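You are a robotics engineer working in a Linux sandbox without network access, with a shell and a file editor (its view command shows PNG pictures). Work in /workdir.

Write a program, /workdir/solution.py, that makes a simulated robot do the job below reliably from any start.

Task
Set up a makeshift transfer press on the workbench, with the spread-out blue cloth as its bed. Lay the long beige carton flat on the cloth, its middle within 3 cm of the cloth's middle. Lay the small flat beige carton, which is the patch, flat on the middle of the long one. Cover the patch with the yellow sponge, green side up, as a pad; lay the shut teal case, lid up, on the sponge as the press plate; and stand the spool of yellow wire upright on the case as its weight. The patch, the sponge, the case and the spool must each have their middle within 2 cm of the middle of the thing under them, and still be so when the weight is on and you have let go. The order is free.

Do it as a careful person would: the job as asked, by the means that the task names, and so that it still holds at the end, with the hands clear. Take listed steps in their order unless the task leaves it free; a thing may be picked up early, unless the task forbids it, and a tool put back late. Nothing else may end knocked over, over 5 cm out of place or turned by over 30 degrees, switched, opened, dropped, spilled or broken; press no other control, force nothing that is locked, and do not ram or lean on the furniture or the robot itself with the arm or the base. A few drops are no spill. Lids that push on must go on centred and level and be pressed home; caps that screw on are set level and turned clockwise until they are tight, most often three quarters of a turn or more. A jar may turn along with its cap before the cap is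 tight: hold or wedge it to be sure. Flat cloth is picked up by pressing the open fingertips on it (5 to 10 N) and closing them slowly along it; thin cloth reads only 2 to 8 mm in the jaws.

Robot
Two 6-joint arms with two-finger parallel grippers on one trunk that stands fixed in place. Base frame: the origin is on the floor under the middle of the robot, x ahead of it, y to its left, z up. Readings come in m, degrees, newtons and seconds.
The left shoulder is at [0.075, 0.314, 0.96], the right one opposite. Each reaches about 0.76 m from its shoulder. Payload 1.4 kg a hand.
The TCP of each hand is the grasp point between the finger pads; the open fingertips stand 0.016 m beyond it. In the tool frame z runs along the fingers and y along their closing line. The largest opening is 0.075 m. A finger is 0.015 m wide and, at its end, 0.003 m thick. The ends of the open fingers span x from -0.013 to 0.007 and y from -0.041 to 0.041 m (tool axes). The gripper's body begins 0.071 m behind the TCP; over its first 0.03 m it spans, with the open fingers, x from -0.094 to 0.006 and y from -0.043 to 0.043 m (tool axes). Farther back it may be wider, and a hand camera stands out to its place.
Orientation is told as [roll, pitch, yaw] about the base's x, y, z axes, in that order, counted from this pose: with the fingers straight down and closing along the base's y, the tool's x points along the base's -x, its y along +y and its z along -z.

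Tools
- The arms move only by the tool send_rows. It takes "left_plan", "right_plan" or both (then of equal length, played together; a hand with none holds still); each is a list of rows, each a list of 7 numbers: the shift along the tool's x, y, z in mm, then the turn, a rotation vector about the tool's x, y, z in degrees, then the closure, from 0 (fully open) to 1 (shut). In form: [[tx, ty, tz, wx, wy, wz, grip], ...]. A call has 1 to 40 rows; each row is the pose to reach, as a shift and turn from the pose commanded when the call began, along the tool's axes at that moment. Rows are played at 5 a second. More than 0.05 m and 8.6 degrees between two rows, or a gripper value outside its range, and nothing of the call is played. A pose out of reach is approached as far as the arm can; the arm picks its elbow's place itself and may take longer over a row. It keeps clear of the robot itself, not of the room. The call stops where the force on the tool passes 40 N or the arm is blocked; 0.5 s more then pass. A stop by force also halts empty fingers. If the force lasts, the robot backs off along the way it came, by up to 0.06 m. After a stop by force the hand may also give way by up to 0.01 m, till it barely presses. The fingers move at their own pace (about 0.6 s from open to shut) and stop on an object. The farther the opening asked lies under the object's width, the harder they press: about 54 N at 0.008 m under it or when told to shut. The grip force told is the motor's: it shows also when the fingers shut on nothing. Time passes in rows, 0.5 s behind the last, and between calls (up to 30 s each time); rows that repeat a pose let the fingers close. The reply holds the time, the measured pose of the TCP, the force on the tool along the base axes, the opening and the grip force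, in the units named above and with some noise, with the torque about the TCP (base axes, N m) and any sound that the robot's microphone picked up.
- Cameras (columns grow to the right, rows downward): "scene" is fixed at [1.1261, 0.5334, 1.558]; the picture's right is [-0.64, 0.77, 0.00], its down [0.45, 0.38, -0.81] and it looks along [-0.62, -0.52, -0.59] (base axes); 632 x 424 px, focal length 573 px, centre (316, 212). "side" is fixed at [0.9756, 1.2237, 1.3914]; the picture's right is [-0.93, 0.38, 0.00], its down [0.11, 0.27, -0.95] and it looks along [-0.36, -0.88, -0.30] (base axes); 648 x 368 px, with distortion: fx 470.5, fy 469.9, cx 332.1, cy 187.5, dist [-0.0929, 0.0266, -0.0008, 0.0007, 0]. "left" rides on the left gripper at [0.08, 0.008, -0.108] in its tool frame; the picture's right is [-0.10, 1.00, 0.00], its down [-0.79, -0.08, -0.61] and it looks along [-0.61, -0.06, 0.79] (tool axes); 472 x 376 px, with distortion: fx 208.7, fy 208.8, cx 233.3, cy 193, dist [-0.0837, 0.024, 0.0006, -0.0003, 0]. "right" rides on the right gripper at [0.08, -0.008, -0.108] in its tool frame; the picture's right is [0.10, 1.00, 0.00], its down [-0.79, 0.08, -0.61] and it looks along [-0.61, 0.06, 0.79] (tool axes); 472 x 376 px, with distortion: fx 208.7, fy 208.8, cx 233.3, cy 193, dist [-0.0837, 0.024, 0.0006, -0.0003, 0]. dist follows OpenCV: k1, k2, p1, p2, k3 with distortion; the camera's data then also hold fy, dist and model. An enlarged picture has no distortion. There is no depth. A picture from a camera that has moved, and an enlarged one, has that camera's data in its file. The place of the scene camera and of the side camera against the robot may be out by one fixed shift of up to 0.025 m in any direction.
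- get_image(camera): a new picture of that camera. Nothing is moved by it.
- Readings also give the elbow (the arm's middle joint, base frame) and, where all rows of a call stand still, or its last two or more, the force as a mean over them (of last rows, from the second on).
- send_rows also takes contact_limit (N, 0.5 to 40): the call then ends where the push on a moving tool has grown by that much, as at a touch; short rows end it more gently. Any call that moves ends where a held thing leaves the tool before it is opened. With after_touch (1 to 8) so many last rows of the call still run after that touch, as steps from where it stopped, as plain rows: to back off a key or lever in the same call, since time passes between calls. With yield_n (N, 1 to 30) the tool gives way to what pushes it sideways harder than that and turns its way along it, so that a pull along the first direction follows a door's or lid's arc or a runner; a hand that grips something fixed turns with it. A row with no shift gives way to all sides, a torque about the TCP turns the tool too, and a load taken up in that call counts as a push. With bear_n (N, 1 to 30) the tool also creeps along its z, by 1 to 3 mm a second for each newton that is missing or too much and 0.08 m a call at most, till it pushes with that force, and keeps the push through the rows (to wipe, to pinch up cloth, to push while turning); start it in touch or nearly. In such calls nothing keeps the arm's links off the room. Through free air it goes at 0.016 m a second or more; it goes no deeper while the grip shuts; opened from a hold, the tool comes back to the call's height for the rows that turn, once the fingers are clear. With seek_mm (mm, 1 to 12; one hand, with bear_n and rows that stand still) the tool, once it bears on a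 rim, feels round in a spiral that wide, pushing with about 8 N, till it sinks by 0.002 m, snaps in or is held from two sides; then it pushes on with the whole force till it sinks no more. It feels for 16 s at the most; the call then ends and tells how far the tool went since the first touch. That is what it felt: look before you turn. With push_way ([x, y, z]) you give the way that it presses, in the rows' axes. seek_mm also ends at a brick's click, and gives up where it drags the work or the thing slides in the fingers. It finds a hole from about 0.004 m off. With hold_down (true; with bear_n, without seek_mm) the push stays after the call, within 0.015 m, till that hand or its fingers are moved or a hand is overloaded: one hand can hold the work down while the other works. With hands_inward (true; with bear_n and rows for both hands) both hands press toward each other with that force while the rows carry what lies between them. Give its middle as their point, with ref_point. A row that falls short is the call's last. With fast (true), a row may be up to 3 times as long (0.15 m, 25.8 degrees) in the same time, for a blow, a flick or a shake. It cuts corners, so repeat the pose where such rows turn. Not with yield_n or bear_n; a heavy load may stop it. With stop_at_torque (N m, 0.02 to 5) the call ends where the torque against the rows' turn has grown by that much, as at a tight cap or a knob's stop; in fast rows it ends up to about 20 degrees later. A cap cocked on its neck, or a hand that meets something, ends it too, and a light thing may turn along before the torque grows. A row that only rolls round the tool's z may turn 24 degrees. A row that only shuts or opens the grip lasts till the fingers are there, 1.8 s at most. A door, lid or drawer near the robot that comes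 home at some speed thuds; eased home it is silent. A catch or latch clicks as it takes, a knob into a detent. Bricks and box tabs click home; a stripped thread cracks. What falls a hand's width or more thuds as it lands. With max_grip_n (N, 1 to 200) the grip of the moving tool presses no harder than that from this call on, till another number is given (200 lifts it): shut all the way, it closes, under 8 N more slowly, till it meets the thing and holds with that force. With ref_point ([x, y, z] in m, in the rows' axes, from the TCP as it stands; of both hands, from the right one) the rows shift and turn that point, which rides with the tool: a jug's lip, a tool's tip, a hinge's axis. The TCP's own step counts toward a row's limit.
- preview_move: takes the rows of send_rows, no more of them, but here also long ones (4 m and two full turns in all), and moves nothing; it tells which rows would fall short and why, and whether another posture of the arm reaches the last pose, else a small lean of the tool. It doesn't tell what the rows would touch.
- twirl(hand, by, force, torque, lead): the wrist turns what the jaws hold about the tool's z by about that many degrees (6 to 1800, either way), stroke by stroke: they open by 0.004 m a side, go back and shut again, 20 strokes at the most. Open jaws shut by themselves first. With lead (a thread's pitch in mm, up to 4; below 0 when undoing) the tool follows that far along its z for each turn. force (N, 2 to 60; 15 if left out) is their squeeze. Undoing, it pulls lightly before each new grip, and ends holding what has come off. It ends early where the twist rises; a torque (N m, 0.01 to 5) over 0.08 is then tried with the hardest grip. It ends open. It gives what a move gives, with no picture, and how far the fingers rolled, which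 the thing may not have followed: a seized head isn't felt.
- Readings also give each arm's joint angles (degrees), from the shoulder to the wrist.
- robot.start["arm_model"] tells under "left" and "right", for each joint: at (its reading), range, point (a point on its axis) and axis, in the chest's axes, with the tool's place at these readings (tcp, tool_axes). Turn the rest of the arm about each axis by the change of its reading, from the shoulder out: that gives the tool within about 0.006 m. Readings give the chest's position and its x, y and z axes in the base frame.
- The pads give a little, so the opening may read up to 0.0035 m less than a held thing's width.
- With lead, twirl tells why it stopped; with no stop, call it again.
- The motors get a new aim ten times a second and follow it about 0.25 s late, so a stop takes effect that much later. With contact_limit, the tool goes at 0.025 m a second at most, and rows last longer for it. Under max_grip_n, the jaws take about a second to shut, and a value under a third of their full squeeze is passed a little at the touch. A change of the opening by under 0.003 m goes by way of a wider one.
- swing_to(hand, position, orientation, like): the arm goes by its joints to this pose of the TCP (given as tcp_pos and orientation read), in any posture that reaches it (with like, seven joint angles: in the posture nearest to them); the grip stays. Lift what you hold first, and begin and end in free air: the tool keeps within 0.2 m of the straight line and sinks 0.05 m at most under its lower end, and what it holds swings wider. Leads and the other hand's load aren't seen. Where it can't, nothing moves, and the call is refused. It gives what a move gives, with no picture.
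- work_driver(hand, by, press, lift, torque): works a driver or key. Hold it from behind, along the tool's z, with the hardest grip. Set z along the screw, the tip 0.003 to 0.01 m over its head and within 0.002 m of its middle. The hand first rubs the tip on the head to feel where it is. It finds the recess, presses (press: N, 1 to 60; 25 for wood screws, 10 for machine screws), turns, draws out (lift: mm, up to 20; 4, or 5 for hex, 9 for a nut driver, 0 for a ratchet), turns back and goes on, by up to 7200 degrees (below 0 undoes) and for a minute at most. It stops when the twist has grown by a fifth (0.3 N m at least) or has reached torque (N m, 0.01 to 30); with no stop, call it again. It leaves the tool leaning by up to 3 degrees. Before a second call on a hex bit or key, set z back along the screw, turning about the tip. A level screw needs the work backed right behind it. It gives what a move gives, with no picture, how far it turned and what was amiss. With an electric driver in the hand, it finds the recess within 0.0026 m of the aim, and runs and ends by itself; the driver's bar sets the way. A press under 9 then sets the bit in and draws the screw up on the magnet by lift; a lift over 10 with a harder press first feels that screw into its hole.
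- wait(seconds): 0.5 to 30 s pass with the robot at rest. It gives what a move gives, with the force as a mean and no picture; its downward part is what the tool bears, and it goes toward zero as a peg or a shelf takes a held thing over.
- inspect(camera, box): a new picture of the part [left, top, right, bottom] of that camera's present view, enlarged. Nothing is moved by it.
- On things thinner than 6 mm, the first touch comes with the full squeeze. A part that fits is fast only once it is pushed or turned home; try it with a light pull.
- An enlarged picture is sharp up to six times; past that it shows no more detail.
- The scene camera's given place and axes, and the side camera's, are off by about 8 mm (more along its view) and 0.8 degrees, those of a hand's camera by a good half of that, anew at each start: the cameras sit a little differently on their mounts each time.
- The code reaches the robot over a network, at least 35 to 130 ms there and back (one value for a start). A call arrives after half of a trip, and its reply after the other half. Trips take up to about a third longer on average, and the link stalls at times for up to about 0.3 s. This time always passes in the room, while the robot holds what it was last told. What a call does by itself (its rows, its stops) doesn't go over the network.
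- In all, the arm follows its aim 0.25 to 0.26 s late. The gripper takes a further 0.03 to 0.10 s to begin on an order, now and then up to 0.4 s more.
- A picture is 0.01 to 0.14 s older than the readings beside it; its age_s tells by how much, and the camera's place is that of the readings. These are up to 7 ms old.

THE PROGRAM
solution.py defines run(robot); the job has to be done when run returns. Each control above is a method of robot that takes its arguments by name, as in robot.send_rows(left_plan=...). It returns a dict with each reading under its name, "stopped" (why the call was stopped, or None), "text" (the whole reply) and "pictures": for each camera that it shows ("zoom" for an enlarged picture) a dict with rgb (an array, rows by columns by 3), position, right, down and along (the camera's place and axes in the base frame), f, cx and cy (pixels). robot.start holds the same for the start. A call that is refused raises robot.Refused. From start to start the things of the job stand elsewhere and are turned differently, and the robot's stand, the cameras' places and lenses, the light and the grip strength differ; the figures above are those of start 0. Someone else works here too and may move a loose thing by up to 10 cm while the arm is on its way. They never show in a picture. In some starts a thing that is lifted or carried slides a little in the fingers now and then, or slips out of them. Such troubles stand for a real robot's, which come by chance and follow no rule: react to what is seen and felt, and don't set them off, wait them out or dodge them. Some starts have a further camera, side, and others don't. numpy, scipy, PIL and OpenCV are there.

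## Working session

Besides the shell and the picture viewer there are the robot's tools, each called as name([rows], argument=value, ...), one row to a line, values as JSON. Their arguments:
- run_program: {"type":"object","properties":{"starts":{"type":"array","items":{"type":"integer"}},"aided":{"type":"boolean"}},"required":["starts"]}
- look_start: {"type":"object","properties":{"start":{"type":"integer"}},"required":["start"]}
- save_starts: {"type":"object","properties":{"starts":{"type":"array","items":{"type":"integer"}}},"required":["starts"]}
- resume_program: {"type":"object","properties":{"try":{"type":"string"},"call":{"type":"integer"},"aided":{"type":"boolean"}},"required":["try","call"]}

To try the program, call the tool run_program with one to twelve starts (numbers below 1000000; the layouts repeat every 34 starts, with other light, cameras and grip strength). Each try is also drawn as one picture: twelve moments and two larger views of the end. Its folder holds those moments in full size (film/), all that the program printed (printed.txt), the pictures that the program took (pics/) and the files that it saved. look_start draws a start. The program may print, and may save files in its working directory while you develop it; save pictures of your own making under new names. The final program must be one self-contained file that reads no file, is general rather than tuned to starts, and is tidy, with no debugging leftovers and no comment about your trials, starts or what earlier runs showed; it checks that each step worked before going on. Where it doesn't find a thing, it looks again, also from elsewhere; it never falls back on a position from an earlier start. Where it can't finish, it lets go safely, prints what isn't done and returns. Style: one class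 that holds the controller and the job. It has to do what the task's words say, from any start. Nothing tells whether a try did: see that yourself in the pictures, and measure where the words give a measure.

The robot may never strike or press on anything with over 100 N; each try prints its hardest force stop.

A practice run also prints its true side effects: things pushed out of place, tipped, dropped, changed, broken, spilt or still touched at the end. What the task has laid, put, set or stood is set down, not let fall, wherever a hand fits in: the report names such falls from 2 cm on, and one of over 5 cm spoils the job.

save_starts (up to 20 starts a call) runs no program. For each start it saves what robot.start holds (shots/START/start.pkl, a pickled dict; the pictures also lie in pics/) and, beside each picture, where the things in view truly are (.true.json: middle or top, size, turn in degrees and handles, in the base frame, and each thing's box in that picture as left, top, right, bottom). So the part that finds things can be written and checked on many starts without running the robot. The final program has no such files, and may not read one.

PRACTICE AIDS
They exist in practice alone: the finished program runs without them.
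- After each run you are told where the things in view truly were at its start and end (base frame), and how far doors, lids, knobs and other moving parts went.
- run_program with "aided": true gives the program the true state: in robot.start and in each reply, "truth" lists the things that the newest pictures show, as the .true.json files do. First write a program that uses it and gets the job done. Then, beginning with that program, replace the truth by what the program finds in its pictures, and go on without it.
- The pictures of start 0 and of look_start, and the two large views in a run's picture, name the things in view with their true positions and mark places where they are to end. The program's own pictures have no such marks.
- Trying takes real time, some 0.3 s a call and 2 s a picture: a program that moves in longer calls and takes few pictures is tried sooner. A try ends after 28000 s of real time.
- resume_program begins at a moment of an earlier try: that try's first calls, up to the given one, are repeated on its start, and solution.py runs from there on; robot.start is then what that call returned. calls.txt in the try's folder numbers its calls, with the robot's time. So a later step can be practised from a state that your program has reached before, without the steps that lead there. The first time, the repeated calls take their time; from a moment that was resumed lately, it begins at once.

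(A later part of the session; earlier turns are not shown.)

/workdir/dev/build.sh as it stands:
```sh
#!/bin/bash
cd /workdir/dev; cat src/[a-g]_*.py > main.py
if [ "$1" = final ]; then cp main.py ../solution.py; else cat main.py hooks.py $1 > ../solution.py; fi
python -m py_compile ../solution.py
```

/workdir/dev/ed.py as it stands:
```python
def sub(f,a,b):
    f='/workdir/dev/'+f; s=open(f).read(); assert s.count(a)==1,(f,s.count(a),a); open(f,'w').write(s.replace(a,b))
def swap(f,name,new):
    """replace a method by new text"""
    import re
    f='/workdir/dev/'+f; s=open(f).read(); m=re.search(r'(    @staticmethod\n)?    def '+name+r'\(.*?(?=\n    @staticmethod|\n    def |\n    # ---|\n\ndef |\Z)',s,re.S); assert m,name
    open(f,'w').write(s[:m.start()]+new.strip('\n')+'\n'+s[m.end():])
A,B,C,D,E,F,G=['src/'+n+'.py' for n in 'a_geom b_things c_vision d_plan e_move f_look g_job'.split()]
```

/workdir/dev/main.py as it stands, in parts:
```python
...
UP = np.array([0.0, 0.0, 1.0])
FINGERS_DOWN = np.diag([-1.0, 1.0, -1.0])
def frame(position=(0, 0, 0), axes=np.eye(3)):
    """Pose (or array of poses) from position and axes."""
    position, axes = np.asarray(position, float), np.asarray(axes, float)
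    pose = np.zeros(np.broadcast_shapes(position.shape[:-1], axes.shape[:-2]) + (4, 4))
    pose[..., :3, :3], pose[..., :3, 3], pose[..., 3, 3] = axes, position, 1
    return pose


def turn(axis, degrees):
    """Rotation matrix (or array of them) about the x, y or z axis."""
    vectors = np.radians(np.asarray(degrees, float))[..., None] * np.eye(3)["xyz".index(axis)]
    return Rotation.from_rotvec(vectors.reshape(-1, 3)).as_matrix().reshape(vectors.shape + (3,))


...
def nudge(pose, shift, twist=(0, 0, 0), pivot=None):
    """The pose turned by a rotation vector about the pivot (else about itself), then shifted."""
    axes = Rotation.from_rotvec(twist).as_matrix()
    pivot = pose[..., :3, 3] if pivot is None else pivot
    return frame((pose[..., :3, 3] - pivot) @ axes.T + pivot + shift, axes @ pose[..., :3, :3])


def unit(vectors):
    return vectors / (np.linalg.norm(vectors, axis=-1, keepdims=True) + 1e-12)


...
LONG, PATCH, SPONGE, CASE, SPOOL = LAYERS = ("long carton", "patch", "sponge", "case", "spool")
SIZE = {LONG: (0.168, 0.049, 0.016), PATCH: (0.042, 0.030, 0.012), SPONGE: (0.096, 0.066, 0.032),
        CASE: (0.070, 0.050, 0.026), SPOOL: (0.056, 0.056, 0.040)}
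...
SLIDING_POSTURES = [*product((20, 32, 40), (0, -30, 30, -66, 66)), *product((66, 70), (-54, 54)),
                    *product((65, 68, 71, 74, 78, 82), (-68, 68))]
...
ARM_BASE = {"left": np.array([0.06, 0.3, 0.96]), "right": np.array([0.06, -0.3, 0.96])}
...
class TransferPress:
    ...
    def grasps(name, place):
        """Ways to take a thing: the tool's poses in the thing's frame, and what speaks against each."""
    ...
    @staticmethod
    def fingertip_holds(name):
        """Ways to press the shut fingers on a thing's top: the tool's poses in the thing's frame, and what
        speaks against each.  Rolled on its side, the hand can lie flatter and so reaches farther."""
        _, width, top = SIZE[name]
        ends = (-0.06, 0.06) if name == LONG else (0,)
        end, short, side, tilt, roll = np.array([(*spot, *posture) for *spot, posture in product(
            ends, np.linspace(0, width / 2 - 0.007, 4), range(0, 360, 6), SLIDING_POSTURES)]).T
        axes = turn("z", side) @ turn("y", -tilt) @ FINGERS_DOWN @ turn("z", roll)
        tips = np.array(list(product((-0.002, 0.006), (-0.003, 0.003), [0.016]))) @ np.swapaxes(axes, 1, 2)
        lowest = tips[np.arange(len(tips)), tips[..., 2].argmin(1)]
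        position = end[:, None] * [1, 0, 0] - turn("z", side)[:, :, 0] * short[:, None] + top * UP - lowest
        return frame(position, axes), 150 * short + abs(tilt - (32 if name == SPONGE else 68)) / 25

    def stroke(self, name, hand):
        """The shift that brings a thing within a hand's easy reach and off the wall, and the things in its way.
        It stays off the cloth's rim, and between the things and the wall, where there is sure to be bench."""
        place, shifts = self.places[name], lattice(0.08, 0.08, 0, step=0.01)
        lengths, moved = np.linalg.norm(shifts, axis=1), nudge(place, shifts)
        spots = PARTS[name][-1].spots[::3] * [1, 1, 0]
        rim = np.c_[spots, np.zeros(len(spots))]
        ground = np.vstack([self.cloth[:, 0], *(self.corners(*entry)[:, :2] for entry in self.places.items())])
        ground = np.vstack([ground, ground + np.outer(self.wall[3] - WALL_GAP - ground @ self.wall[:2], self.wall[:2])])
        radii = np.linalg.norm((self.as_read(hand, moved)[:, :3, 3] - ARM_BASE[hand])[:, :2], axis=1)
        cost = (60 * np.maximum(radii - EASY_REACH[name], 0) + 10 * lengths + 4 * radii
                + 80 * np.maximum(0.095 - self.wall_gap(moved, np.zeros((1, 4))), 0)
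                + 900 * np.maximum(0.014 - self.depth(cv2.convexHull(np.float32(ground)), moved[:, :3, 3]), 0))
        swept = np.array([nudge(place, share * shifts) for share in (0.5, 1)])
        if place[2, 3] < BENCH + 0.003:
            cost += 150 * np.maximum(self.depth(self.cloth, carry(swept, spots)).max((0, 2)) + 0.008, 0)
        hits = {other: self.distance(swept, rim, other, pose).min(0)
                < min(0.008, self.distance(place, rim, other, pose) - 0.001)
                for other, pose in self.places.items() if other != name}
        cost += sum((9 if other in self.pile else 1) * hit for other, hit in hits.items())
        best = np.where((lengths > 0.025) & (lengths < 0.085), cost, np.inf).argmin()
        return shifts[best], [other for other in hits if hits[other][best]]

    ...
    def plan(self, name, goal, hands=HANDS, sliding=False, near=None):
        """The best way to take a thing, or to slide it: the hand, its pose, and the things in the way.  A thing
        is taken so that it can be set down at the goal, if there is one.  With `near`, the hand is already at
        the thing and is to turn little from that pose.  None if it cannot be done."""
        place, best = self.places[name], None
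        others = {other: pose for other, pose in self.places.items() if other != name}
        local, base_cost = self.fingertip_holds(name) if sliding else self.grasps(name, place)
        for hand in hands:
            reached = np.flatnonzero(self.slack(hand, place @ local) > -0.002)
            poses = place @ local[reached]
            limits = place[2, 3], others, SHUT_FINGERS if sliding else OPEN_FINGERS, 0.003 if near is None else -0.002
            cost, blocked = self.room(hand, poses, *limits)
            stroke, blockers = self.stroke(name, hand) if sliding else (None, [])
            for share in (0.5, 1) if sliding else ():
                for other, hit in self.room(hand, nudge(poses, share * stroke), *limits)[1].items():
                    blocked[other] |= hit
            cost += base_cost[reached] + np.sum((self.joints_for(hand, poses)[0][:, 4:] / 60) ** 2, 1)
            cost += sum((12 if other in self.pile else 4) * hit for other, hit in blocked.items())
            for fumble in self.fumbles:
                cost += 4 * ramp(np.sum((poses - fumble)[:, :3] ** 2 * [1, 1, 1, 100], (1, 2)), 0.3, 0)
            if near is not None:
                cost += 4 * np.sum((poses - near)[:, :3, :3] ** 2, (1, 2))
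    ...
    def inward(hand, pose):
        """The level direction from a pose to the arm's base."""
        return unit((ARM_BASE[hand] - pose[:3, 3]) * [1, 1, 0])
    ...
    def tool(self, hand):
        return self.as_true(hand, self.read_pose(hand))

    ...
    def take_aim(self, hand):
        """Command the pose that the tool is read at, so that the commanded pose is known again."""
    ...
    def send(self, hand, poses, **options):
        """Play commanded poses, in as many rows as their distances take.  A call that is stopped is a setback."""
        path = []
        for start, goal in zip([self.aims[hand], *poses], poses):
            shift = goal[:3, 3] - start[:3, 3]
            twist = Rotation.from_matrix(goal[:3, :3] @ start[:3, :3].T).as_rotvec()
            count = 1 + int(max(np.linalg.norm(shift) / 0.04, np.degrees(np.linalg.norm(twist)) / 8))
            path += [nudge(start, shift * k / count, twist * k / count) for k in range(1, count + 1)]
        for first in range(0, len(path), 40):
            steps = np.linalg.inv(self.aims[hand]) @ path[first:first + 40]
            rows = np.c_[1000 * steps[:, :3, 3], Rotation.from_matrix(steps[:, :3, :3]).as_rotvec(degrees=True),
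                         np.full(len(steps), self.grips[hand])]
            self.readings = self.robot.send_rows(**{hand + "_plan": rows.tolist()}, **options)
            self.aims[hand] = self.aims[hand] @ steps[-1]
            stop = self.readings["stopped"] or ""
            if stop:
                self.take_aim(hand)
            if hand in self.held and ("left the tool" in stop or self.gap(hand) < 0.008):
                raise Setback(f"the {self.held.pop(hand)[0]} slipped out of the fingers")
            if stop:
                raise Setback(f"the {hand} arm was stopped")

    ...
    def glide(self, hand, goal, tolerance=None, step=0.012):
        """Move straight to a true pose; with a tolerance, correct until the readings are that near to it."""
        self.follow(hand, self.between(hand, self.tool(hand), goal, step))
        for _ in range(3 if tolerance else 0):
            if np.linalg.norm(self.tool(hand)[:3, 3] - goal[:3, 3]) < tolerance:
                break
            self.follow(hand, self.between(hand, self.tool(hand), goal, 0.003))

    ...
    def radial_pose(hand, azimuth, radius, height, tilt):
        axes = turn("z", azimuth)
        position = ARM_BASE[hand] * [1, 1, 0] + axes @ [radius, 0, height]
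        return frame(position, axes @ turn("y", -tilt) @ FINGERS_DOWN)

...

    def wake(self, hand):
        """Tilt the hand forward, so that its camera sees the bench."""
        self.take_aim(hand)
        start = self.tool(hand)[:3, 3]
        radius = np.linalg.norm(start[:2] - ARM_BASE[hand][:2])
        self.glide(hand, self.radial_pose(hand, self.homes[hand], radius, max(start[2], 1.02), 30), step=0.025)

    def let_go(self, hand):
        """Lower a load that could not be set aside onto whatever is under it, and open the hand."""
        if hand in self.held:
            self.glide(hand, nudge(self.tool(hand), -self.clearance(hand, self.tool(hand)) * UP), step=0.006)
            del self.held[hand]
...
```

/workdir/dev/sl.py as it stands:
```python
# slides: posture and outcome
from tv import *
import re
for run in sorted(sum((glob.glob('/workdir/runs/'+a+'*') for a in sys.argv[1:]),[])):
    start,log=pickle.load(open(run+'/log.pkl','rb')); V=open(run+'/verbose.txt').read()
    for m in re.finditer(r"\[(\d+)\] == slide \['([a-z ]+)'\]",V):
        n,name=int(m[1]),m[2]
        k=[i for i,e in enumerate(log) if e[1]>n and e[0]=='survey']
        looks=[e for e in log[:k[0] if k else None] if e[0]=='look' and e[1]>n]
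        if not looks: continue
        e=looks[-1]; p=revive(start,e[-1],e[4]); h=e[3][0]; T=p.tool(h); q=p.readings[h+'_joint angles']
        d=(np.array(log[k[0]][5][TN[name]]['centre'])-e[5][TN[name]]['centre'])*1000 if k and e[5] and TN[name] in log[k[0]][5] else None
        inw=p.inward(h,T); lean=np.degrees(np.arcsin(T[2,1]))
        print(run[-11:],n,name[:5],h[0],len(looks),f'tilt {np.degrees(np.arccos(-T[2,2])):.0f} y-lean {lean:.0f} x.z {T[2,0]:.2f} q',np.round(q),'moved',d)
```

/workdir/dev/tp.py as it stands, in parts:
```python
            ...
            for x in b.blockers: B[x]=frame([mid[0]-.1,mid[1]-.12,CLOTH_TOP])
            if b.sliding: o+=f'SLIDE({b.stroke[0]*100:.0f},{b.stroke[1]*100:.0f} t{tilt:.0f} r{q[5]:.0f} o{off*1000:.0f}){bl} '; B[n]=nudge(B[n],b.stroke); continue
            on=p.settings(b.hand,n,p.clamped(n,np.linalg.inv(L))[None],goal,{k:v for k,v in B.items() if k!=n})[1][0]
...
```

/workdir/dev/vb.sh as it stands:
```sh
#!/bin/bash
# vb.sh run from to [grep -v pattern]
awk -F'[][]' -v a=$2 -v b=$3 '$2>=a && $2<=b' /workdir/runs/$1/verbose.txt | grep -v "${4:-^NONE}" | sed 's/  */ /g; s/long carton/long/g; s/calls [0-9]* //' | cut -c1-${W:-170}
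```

View /workdir/dev/v.png

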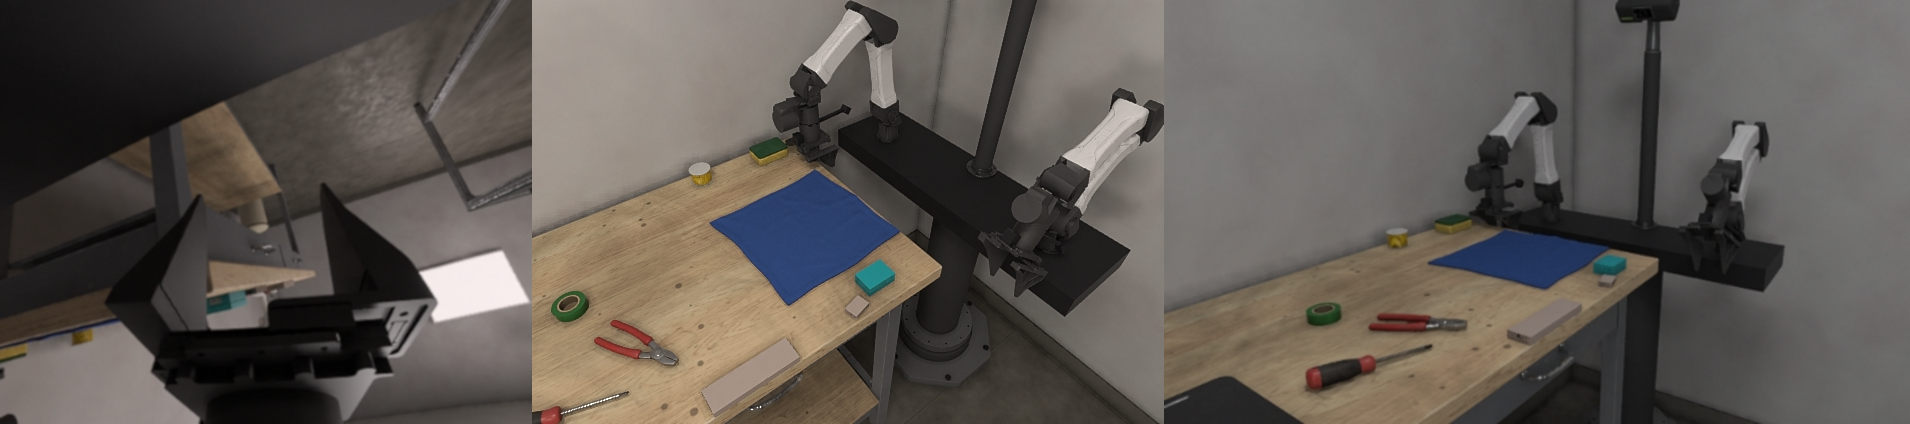

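run_program(starts=[49], aided=true)

```text
start 49: the program ran to its end; ended at 1 s after 9 calls; force stops 0; side effects: none; picture: runs/031_start49/film.png
truly, at the start (base frame, m): test leads carton middle [0.806, 0.189, 0.908], turned 90.0 degrees; microfibre cloth middle [0.524, -0.069, 0.903], its own corners [[0.704, -0.224, 0.903], [0.677, 0.099, 0.904], [0.355, 0.079, 0.903], [0.381, -0.243, 0.905]], 100% lying open; bits carton middle [0.57, 0.187, 0.906], turned -77.0 degrees; sponge middle [0.445, -0.384, 0.916]; teal bit case middle [0.497, 0.155, 0.908], turned 90.0 degrees; small yellow wire spool middle [0.647, -0.394, 0.92], turned -23.0 degrees; bit case lid middle [0.497, 0.155, 0.921], turned 90.0 degrees
truly, at the end (base frame, m): test leads carton middle [0.806, 0.189, 0.908], turned 90.0 degrees; microfibre cloth middle [0.524, -0.069, 0.903], its own corners [[0.704, -0.224, 0.903], [0.677, 0.099, 0.904], [0.355, 0.079, 0.903], [0.381, -0.243, 0.905]], 100% lying open; bits carton middle [0.57, 0.187, 0.906], turned -77.0 degrees; sponge middle [0.445, -0.384, 0.916]; teal bit case middle [0.497, 0.155, 0.908], turned 90.0 degrees; small yellow wire spool middle [0.647, -0.394, 0.92], turned -23.0 degrees; bit case lid middle [0.497, 0.155, 0.921], turned 90.0 degrees
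0 every row is in reach ['stopped', 'text', 'every row is in reach', 'truth', 'pictures']
1 every row is in reach 
2 every row is in reach 
3 left hand would fall short: row 1 (row 1: the arm would meet the robot's body; short by 0.029 m and 0.0 degrees; no clear posture reaches the last pose from here; it does with the tool turned by [-11.0, 4.0, -9.0] degrees about the base axes) 
4 left hand would fall short: row 1 (row 1: the arm would meet the robot's body; short by 0.041 m and 0.0 degrees; another posture of the arm reaches the last pose) 
5 left hand would fall short: row 1 (row 1: the arm would meet the robot's body; short by 0.071 m and 0.0 degrees; another posture of the arm reaches the last pose) 
6 left hand would fall short: row 1 (row 1: the arm would meet the robot's body; short by 0.162 m and 0.0 degrees; another posture of the arm reaches the last pose) 
refused it found no way there; nothing moved
```

```bash
cd /workdir/runs; grep -h '!!' 02[4-9]*/verbose.txt 030*/verbose.txt | grep -v "robot's body" | sed 's/^\[[0-9]*\] *//; s/clock: [0-9.]*//' | cut -c1-260 | sed 's/[0-9]\+\.[0-9]\+/N/g; s/row [0-9]*/row K/g' | sort | uniq -c | sort -rn | head -20; grep -l "robot's body" */verbose.txt; grep -h "out of reach" 0[12]*/verbose.txt | grep -v "robot's body" | cut -c1-330 | tail -12
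```

```text
      9 !! send_rows None ['', 'right hand out of reach, approached as far as the arm can: row K (row K: the arm is stretched; short by N m and N degrees)', "right joints allow a turn about the tool's z of: [N, -N]"]
      2 !! send_rows stopped in row K (left hand): the force on the tool passed its limit at 40 N (the readings are from after the stop); the commanded pose is now the measured one ['', "left joints allow a turn about the tool's z of: [N, -N]", 'stops so far: 1
      1 !! send_rows stopped in row K (right hand): the held thing left the tool; the commanded pose is now the measured one ['', "right joints allow a turn about the tool's z of: [N, -N]", 'stopped in row K (right hand): the held thing left the tool; the comm
      1 !! send_rows stopped in row K (right hand): the force on the tool passed its limit at 40 N (the readings are from after the stop); the commanded pose is now the measured one ['', "right joints allow a turn about the tool's z of: [N, -N]", 'stops so fa
      1 !! send_rows stopped in row K (right hand): the arm was blocked (forearm on something outside); the commanded pose is now the measured one ['', "right joints allow a turn about the tool's z of: [N, -N]", 'the right forearm leant on something, up to 15 
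      1 !! send_rows None ['', 'right hand out of reach, approached as far as the arm can: row K (row K: joint 3 at its end (1 is at the shoulder); short by N m and N degrees)', "right joints allow a turn about the tool's z of: [N, -N]"]
      1 !! send_rows None ['', "right hand out of reach, approached as far as the arm can: row K (row K: the arm can't take that pose from this posture; short by N m and N degrees)", "right joints allow a turn about the tool's z of: [N, -N]"]
015_start5/verbose.txt
030_start49/verbose.txt
[770]    !! send_rows None ['clock: 1176.9', 'left hand out of reach, approached as far as the arm can: row 6 (row 6: joint 4 at its end (1 is at the shoulder); short by 0.005 m and 1.0 degrees)', "left joints allow a turn about the tool's z of: [110.0, -120.0]", 'stops so far: 18, the hardest at 40 N']
[83]    !! send_rows None ['clock: 621.8', 'right hand out of reach, approached as far as the arm can: row 5 (row 5: the arm is stretched; short by 0.003 m and 1.0 degrees)', "right joints allow a turn about the tool's z of: [110.0, -10.0]"]
[108]    !! send_rows None ['clock: 670.7', 'right hand out of reach, approached as far as the arm can: row 4 (row 4: joint 3 at its end (1 is at the shoulder); short by 0.001 m and 3.0 degrees)', "right joints allow a turn about the tool's z of: [10.0, -40.0]"]
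[109]    !! send_rows None ['clock: 671.4', 'right hand out of reach, approached as far as the arm can: row 1 (row 1: the arm is stretched; short by 0.002 m and 4.0 degrees)', "right joints allow a turn about the tool's z of: [110.0, -120.0]"]
[110]    !! send_rows None ['clock: 672.2', 'right hand out of reach, approached as far as the arm can: row 1 (row 1: the arm is stretched; short by 0.005 m and 7.0 degrees)', "right joints allow a turn about the tool's z of: [10.0, -40.0]"]
[111]    !! send_rows None ['clock: 673.1', 'right hand out of reach, approached as far as the arm can: row 1 (row 1: the arm is stretched; short by 0.004 m and 6.0 degrees)', "right joints allow a turn about the tool's z of: [10.0, -40.0]"]
[112]    !! send_rows None ['clock: 673.9', 'right hand out of reach, approached as far as the arm can: row 1 (row 1: the arm is stretched; short by 0.004 m and 6.0 degrees)', "right joints allow a turn about the tool's z of: [20.0, -30.0]"]
[116]    !! send_rows None ['clock: 676.2', 'right hand out of reach, approached as far as the arm can: row 1 (row 1: the arm is stretched; short by 0.004 m and 6.0 degrees)', "right joints allow a turn about the tool's z of: [20.0, -30.0]"]
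[117]    !! send_rows None ['clock: 677.0', 'right hand out of reach, approached as far as the arm can: row 1 (row 1: the arm is stretched; short by 0.006 m and 6.0 degrees)', "right joints allow a turn about the tool's z of: [20.0, -30.0]"]
[119]    !! send_rows None ['clock: 681.7', 'right hand out of reach, approached as far as the arm can: row 4 (row 4: the arm is stretched; short by 0.007 m and 6.0 degrees)', "right joints allow a turn about the tool's z of: [20.0, -30.0]"]
[121]    !! send_rows None ['clock: 686.0', 'right hand out of reach, approached as far as the arm can: row 3 (row 3: the arm is stretched; short by 0.005 m and 4.0 degrees)', "right joints allow a turn about the tool's z of: [20.0, -20.0]"]
[124]    !! send_rows None ['clock: 695.3', "right hand out of reach, approached as far as the arm can: row 3 (row 3: the arm can't take that pose from this posture; short by 0.003 m and 4.0 degrees)", "right joints allow a turn about the tool's z of: [20.0, -20.0]"]
```

```bash
cd /workdir/dev; python - <<'E'
from ed import *
sub(E,'''            stop = self.readings["stopped"] or ""
''','''            stop = self.readings["stopped"] or "short" * ("out of reach" in self.readings["text"])
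''')
swap(G,'wake','''
    def wake(self, hand):
        """Draw the hand clear of the trunk, then lift and tilt it so that its camera sees the bench."""
        self.take_aim(hand)
        start = self.tool(hand)
        radius = np.linalg.norm(start[:2, 3] - ARM_BASE[hand][:2])
        if radius < 0.23:
            self.glide(hand, nudge(start, (radius - 0.27) * self.inward(hand, start)))
            radius = 0.27
        self.glide(hand, self.radial_pose(hand, self.homes[hand], radius, max(start[2, 3], 1.02), 30), step=0.025)
''')
E
./build.sh; python sl.py 01 02 030 2>&1 | tail -3; for r in ../runs/0[123]*; do grep -l "slide \['sponge" $r/verbose.txt 2>/dev/null; done; python tp.py 0 1 2 7 16 18 22 27 33 | sed 's/.*|spon/spon/; s/|case.*//'
```

```text
    start,log=pickle.load(open(run+'/log.pkl','rb')); V=open(run+'/verbose.txt').read()
                          ~~~~^^^^^^^^^^^^^^^^^^^^^
FileNotFoundError: [Errno 2] No such file or directory: '/workdir/runs/012_start14/log.pkl'
../runs/017_start1/verbose.txt
../runs/018_start34/verbose.txt
../runs/018_start36/verbose.txt
../runs/018_start52/verbose.txt
../runs/018_start56/verbose.txt
../runs/030_start34/verbose.txt
../runs/030_start41/verbose.txt
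../runs/030_start50/verbose.txt
../runs/030_start52/verbose.txt
spon SLIDE(-7,-3 t65 r70 o6) r54 o10[spoo]
spon SLIDE(-2,5 t32 r-6 o3) r32 o0
spon SLIDE(-2,4 t32 r-2 o1) r32 o0
spon SLIDE(-1,3 t32 r-9 o1) r32 o0
spon SLIDE(-2,5 t32 r-5 o1) r32 o0[spoo]
spon SLIDE(-1,3 t32 r-8 o1) r32 o0
spon SLIDE(-2,5 t40 r-26 o0) r38 o0
spon SLIDE(-1,3 t32 r-10 o1) r32 o0
spon SLIDE(-1,3 t32 r-19 o1) r32 o0
```

```bash
cd /workdir/dev; for r in 017_start1 018_start34 018_start36 018_start52 018_start56 030_start34 030_start41 030_start50 030_start52; do echo $r; grep -n "slide \['sponge" ../runs/$r/verbose.txt | head -3 | cut -c1-60; n=$(grep "slide \['sponge" ../runs/$r/verbose.txt | head -1 | sed 's/^\[\([0-9]*\)\].*/\1/'); ./vb.sh $r $n $((n+45)) | grep -E "sponge \[|glide" | head -9 | cut -c1-110; done
```

```text
017_start1
82:[69] == slide ['sponge'] clock 115.7 real 145
[69] sponge [ 482.2 -394.2 900. ] y0 t0.0 TRUE [ 481. -404. 916.] y90 tNone
[79] sponge [ 482.2 -394.2 900. ] y-2 t0.0 TRUE [ 481. -404. 916.] y90 tNone
[80] glide right [ 473. -388. 962.] y-173 t44.0 miss [-1.4 -1.6 -0.2] slack 125 F [-0.2, 0.4, 1.2] gap 0.0001
[82] sponge [ 482.2 -394.2 900. ] y-2 t0.0 TRUE [ 481. -404. 916.] y90 tNone
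[83] glide right [ 477.1 -390.6 951.2] y-173 t44.0 miss [0.5 0.5 1. ] slack 130 F [0.2, 0.8, 2.0] gap 0.0001
[85] glide right [ 475.5 -342.3 997.2] y-173 t44.1 miss [ 1.3 0.5 -0.8] slack 103 F [0.0, -1.4, -3.7] gap 0.00
[89] sponge [ 479.3 -348.4 900. ] y3 t0.0 TRUE [ 478. -359. 916.] y90 tNone
[92] sponge [ 479.3 -348.4 900. ] y1 t0.0 TRUE [ 478. -359. 916.] y90 tNone
[93] glide right [ 465.7 -348.6 962. ] y-179 t32.0 miss [0.6 0. 0.2] slack 92 F [-0.6, -0.5, 2.6] gap 0.075
018_start34
84:[72] == slide ['sponge'] clock 120.0 real 149
[72] sponge [ 770.3 -191.4 900. ] y45 t0.0 TRUE [ 788. -185. 916.] y90 tNone
[85] sponge [ 770.3 -191.4 900. ] y44 t0.0 TRUE [ 788. -185. 916.] y90 tNone
[87] glide right [ 749.4 -199.7 962. ] y103 t66.0 miss [0.6 0.3 1.6] slack 20 F [-10.6, -0.3, -0.7] gap 0.0002
[89] sponge [ 770.3 -191.4 900. ] y44 t0.0 TRUE [ 788. -185. 916.] y90 tNone
[91] glide right [ 758.3 -198.4 945.3] y103 t66.0 miss [ 0.3 0.2 -2.2] slack 16 F [2.0, 0.8, 0.6] gap 0.0002
[93] glide right [ 679.6 -218.1 991.2] y103 t66.1 miss [-1.4 -0.8 -7.8] slack 79 F [-0.3, -0.5, -3.1] gap 0.00
[97] sponge [ 691.7 -208.2 900. ] y39 t0.0 TRUE [ 710. -202. 916.] y90 tNone
[101] glide right [ 625.4 -158.7 970. ] y156 t49.0 miss [-0.6 0.2 -1.2] slack 11 F [-5.1, -1.1, -0.5] gap 0.07
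[106] glide right [ 639.9 -165.3 927.8] y158 t49.0 miss [ 0.9 -0.3 2. ] slack 19 F [12.6, 5.5, 1.9] gap 0.0749
018_start36
89:[83] == slide ['sponge'] clock 129.4 real 156
[83] sponge [ 420.1 -491.4 900. ] y-1 t0.0 TRUE [ 405. -496. 916.] y90 tNone
[87] sponge [ 420.1 -491.4 900. ] y0 t0.0 TRUE [ 405. -496. 916.] y90 tNone
[88] glide right [ 416.2 -486.6 962. ] y167 t32.0 miss [-0.2 0.6 -1.7] slack 94 F [0.6, 1.2, 2.0] gap 0.0
[90] sponge [ 420.1 -491.4 900. ] y0 t0.0 TRUE [ 405. -496. 916.] y90 tNone
[91] glide right [ 418.5 -489.1 952.1] y166 t32.0 miss [-0.4 0.3 -0.1] slack 98 F [-0.2, 1.3, 3.6] gap 0.0
[93] glide right [ 397.1 -449.1 997.8] y166 t31.9 miss [ 1.2 -0.2 1.2] slack 76 F [-1.0, -0.1, -3.1] gap 0.0
[97] sponge [ 398.2 -455.9 900. ] y-2 t0.0 TRUE [ 384. -460. 916.] y90 tNone
[100] sponge [ 398.2 -455.9 900. ] y-1 t0.0 TRUE [ 384. -460. 916.] y90 tNone
[101] glide right [ 384.5 -455.6 962. ] y179 t32.0 miss [1.8 1.7 2.2] slack 93 F [0.0, -0.9, 2.1] gap 0.0745
018_start52
156:[141] == slide ['sponge'] clock 232.7 real 249
[141] sponge [ 554.5 -440.8 900. ] y2 t0.0 TRUE [ 579. -439. 916.] y90 tNone
[145] sponge [ 554.5 -440.8 900. ] y-3 t0.0 TRUE [ 579. -439. 916.] y90 tNone
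[147] glide right [ 549.4 -437.1 962. ] y-178 t32.0 miss [ 0.8 -0.3 -0.3] slack 34 F [1.3, 0.1, -1.9] gap 0.0
[149] sponge [ 554.5 -440.8 900. ] y-2 t0.0 TRUE [ 579. -439. 916.] y90 tNone
[150] glide right [ 552.3 -438.9 952.1] y-178 t32.0 miss [-0.4 0.3 1.2] slack 37 F [7.7, -1.1, 2.5] gap 0.0
[152] glide right [ 542.6 -412.2 999.4] y-178 t32.7 miss [-0.6 2. 5. ] slack 26 F [-3.1, -0.5, -1.7] gap 0.0
[156] sponge [ 543.4 -417.4 900. ] y3 t0.0 TRUE [ 568. -415. 916.] y90 tNone
[159] sponge [ 543.4 -417.4 900. ] y-1 t0.0 TRUE [ 568. -415. 916.] y90 tNone
[160] glide right [ 529.7 -417.2 962. ] y179 t32.0 miss [-0.4 -0.8 -0.2] slack 57 F [-0.9, -0.5, 0.9] gap 0.07
018_start56
136:[109] == slide ['sponge'] clock 189.4 real 235
[109] sponge [ 632. -450.3 900. ] y-0 t0.0 TRUE [ 641. -458. 916.] y90 tNone
[122] sponge [ 632. -450.3 900. ] y2 t0.0 TRUE [ 641. -458. 916.] y90 tNone
[123] glide right [ 623. -443.8 962. ] y-175 t44.0 miss [-0.2 0.5 -2.6] slack 20 F [5.9, -0.3, 0.9] gap 0.0002
[125] sponge [ 632. -450.3 900. ] y2 t0.0 TRUE [ 641. -458. 916.] y90 tNone
[127] glide right [ 627. -446.5 951.2] y-175 t44.0 miss [0.1 0.5 1.2] slack 23 F [2.9, -0.6, 0.7] gap 0.0002
[129] glide right [ 606.5 -397.9 998. ] y-176 t44.1 miss [-1.8 1.3 7. ] slack 23 F [-7.9, -0.1, -3.4] gap 0.00
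[133] sponge [ 612.1 -408.6 900. ] y1 t0.0 TRUE [ 622. -416. 916.] y90 tNone
[136] sponge [ 612.1 -408.6 900. ] y4 t0.0 TRUE [ 622. -416. 916.] y90 tNone
[137] glide right [ 596. -409.7 962. ] y-176 t38.0 miss [0.3 0.1 0.8] slack 39 F [0.8, -0.6, 2.1] gap 0.0744
030_start34
84:[74] == slide ['sponge'] clock 125.8 real 200
[74] sponge [ 770.5 -191.1 900. ] y45 t0.0 TRUE [ 788. -185. 916.] y90 tNone
[87] sponge [ 770.5 -191.1 900. ] y44 t0.0 TRUE [ 788. -185. 916.] y90 tNone
[88] glide right [ 750.8 -197.4 962. ] y-80 t66.0 miss [-0.6 -1.8 -2.3] slack 16 F [-13.5, -1.8, -1.4] gap 0.0
[90] sponge [ 770.5 -191.1 900. ] y44 t0.0 TRUE [ 788. -185. 916.] y90 tNone
[91] glide right [ 758.2 -193.7 946.9] y-80 t66.0 miss [0.5 0.6 1.6] slack 11 F [-9.7, -1.6, 0.0] gap 0.0
[93] glide right [ 689.1 -219. 993.5] y-78 t66.9 miss [-3.5 -4.7 -9.5] slack 70 F [0.2, 0.2, -2.5] gap 0.0
[97] sponge [ 698.5 -214.4 900. ] y48 t0.0 TRUE [ 717. -209. 916.] y90 tNone
[103] glide right [ 632.4 -162.6 970. ] y161 t49.0 miss [ 0.3 1.8 -2.3] slack 10 F [-7.7, -2.1, -0.8] gap 0.07
[108] glide right [ 647.5 -167.9 927.8] y163 t49.0 miss [ 0.7 -0. -0.9] slack 19 F [-4.8, -1.2, -1.9] gap 0.07
030_start41
84:[63] == slide ['sponge'] clock 104.0 real 158
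[63] sponge [ 561. -373.6 900. ] y0 t0.0 TRUE [ 576. -392. 916.] y90 tNone
[76] sponge [ 561. -373.6 900. ] y0 t0.0 TRUE [ 576. -392. 916.] y90 tNone
[77] glide right [ 555.8 -370.2 962. ] y-176 t32.0 miss [ 0.8 0.3 -3. ] slack 42 F [8.0, 0.4, 3.5] gap 0.0
[79] sponge [ 561. -373.6 900. ] y0 t0.0 TRUE [ 576. -392. 916.] y90 tNone
[80] glide right [ 558.8 -371.9 952.1] y-176 t32.0 miss [0.3 0.4 2.2] slack 43 F [-4.8, 0.0, -0.9] gap 0.0
[82] glide right [ 540.4 -336.9 997.8] y-175 t32.7 miss [-2.2 2.9 2.3] slack 37 F [-6.9, -0.5, -3.0] gap 0.0
[86] sponge [ 541. -343.7 900. ] y1 t0.0 TRUE [ 557. -362. 916.] y90 tNone
[89] sponge [ 541. -343.7 900. ] y2 t0.0 TRUE [ 557. -362. 916.] y90 tNone
[90] glide right [ 527.4 -344.1 962. ] y-178 t32.0 miss [-1.5 0.3 0.1] slack 76 F [0.2, -0.1, 1.4] gap 0.0747
030_start50
84:[69] == slide ['sponge'] clock 109.7 real 169
111:[102] == slide ['sponge'] clock 160.7 real 245
[69] sponge [ 474.6 -398.3 900. ] y0 t0.0 TRUE [ 495. -405. 916.] y90 tNone
[91] sponge [ 474.6 -398.3 900. ] y2 t0.0 TRUE [ 495. -405. 916.] y90 tNone
[92] glide right [ 475.1 -389.5 962. ] y-175 t32.0 miss [-0.6 0.3 -2.8] slack 45 F [9.4, 1.3, 1.6] gap 0.0002
[94] sponge [ 474.6 -398.3 900. ] y2 t0.0 TRUE [ 495. -405. 916.] y90 tNone
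[96] glide right [ 476.7 -392.8 951.3] y-175 t32.0 miss [-0.2 0.1 -1.6] slack 50 F [5.5, 0.3, 0.7] gap 0.0002
[98] glide right [ 452.2 -342.7 993.8] y-175 t31.5 miss [2.8 0.2 6.9] slack 24 F [-7.9, -1.8, -3.1] gap 0.0002
[102] sponge [ 476. -398.1 900. ] y15 t0.0 TRUE [ 496. -405. 916.] y90 tNone
[106] sponge [ 476. -398.1 900. ] y17 t0.0 TRUE [ 496. -405. 916.] y90 tNone
[107] glide right [ 476. -389.2 962. ] y-172 t32.0 miss [ 1.1 0.6 -1.4] slack 48 F [1.8, 0.4, 0.5] gap 0.0004
030_start52
108:[94] == slide ['sponge'] clock 154.4 real 231
[94] sponge [ 554.6 -440. 900. ] y2 t0.0 TRUE [ 579. -439. 916.] y90 tNone
[98] sponge [ 554.6 -440. 900. ] y-2 t0.0 TRUE [ 579. -439. 916.] y90 tNone
[100] glide right [ 549.5 -436.4 962. ] y-178 t32.0 miss [ 0.1 -0.2 -1.8] slack 35 F [2.8, -0.7, 1.0] gap 0.0
[102] sponge [ 554.6 -440. 900. ] y-2 t0.0 TRUE [ 579. -439. 916.] y90 tNone
[103] glide right [ 552.4 -438.2 952.1] y-178 t32.0 miss [ 0. -0.2 0.9] slack 37 F [-8.7, 0.9, -2.7] gap 0.0
[105] glide right [ 541.8 -411.6 999.6] y-178 t32.4 miss [0.3 2.8 4.9] slack 26 F [-13.6, 1.5, -5.7] gap 0.0
[109] sponge [ 544.2 -416.9 900. ] y3 t0.0 TRUE [ 569. -415. 916.] y90 tNone
[112] sponge [ 544.2 -416.9 900. ] y-1 t0.0 TRUE [ 569. -415. 916.] y90 tNone
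[113] glide right [ 530.6 -416.6 962. ] y179 t32.0 miss [-1.1 -0. -0. ] slack 57 F [-0.1, 0.0, 1.1] gap 0.0751
```

```bash
cd /workdir/dev; python - <<'E'
from ed import *
swap(D,'fingertip_holds','''
    @staticmethod
    def fingertip_holds(name, way):
        """Ways to press the shut fingers on a thing's top to slide it one way: the tool's poses in the thing's
        frame, and what speaks against each.  Rolled on its side, the hand can lie flatter and so reaches
        farther.  The sponge clings to the bench, and tips over unless it is pressed behind its middle."""
        _, width, top = SIZE[name]
        spots = {LONG: np.outer((-0.06, 0.06), (1, 0, 0)), SPONGE: np.outer((0, -0.008, -0.016), way)}
        *spot, short, side, tilt, roll = np.array([(*spot, short, side, *posture) for spot, short, side, posture in product(
            spots.get(name, [0 * UP]), np.linspace(0, width / 2 - 0.007, 4), range(0, 360, 6), SLIDING_POSTURES)]).T
        axes = turn("z", side) @ turn("y", -tilt) @ FINGERS_DOWN @ turn("z", roll)
        tips = np.array(list(product((-0.002, 0.006), (-0.003, 0.003), [0.016]))) @ np.swapaxes(axes, 1, 2)
        lowest = tips[np.arange(len(tips)), tips[..., 2].argmin(1)]
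        touch = np.transpose(spot) - turn("z", side)[:, :, 0] * short[:, None]
        cost = abs(tilt - 32) / 25 + 150 * touch @ way if name == SPONGE else abs(tilt - 68) / 25
        return frame(touch + top * UP - lowest, axes), cost + 150 * short
''')
sub(D,'''        local, base_cost = self.fingertip_holds(name) if sliding else self.grasps(name, place)
        for hand in hands:
''','''        for hand in hands:
            stroke, blockers = self.stroke(name, hand) if sliding else (None, [])
            local, base_cost = (self.fingertip_holds(name, unit(stroke) @ place[:3, :3]) if sliding
                                else self.grasps(name, place))
''')
sub(D,'''            stroke, blockers = self.stroke(name, hand) if sliding else (None, [])
            for share''','''            for share''')
E
sed -i 's/r{q\[5\]:.0f} o{off\*1000:.0f})/r{q[5]:.0f} s{q[4]:.0f} o{off*1000:.0f} lead{(b.pose@[0.002,0,.016,1]-B[n][:,3])[:3]@unit(b.stroke)*1000:.0f} w{p.wall_gap(b.pose,np.vstack([HAND_BALLS,SHUT_FINGERS]))*1000:.0f})/' tp.py; ./build.sh; python tp.py 0 1 2 7 16 18 22 27 33 | sed 's/.*|spon/spon/; s/|case.*spoo//'
```

```text
spon SLIDE(-7,-3 t74 r69 s-4 o10 lead-16 w48) r54 o10[spoo] l46 o0 0.5
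spon SLIDE(-2,5 t32 r-8 s-28 o17 lead-20 w28) r32 o0 r54 o0 0.5
spon SLIDE(-2,4 t32 r-11 s-27 o17 lead-20 w29) r32 o0 r52 o0 0.6
spon SLIDE(-1,3 t32 r-4 s-15 o17 lead-20 w19) r32 o0 r42 o0 0.6
spon SLIDE(-2,5 t32 r-8 s-28 o17 lead-20 w29) r32 o0[spoo] r38 o0 0.8
spon SLIDE(-1,3 t32 r-9 s-13 o17 lead-20 w19) r32 o0 r52 o0 0.7
spon SLIDE(-2,5 t40 r-27 s-3 o16 lead-19 w10) r38 o0 r52 o0 0.6
spon SLIDE(-1,3 t32 r-6 s-28 o16 lead-19 w42) r32 o0 r42 o0 0.5
spon SLIDE(-1,3 t40 r-5 s-20 o16 lead-19 w27) r32 o0 r56 o0 0.4
```

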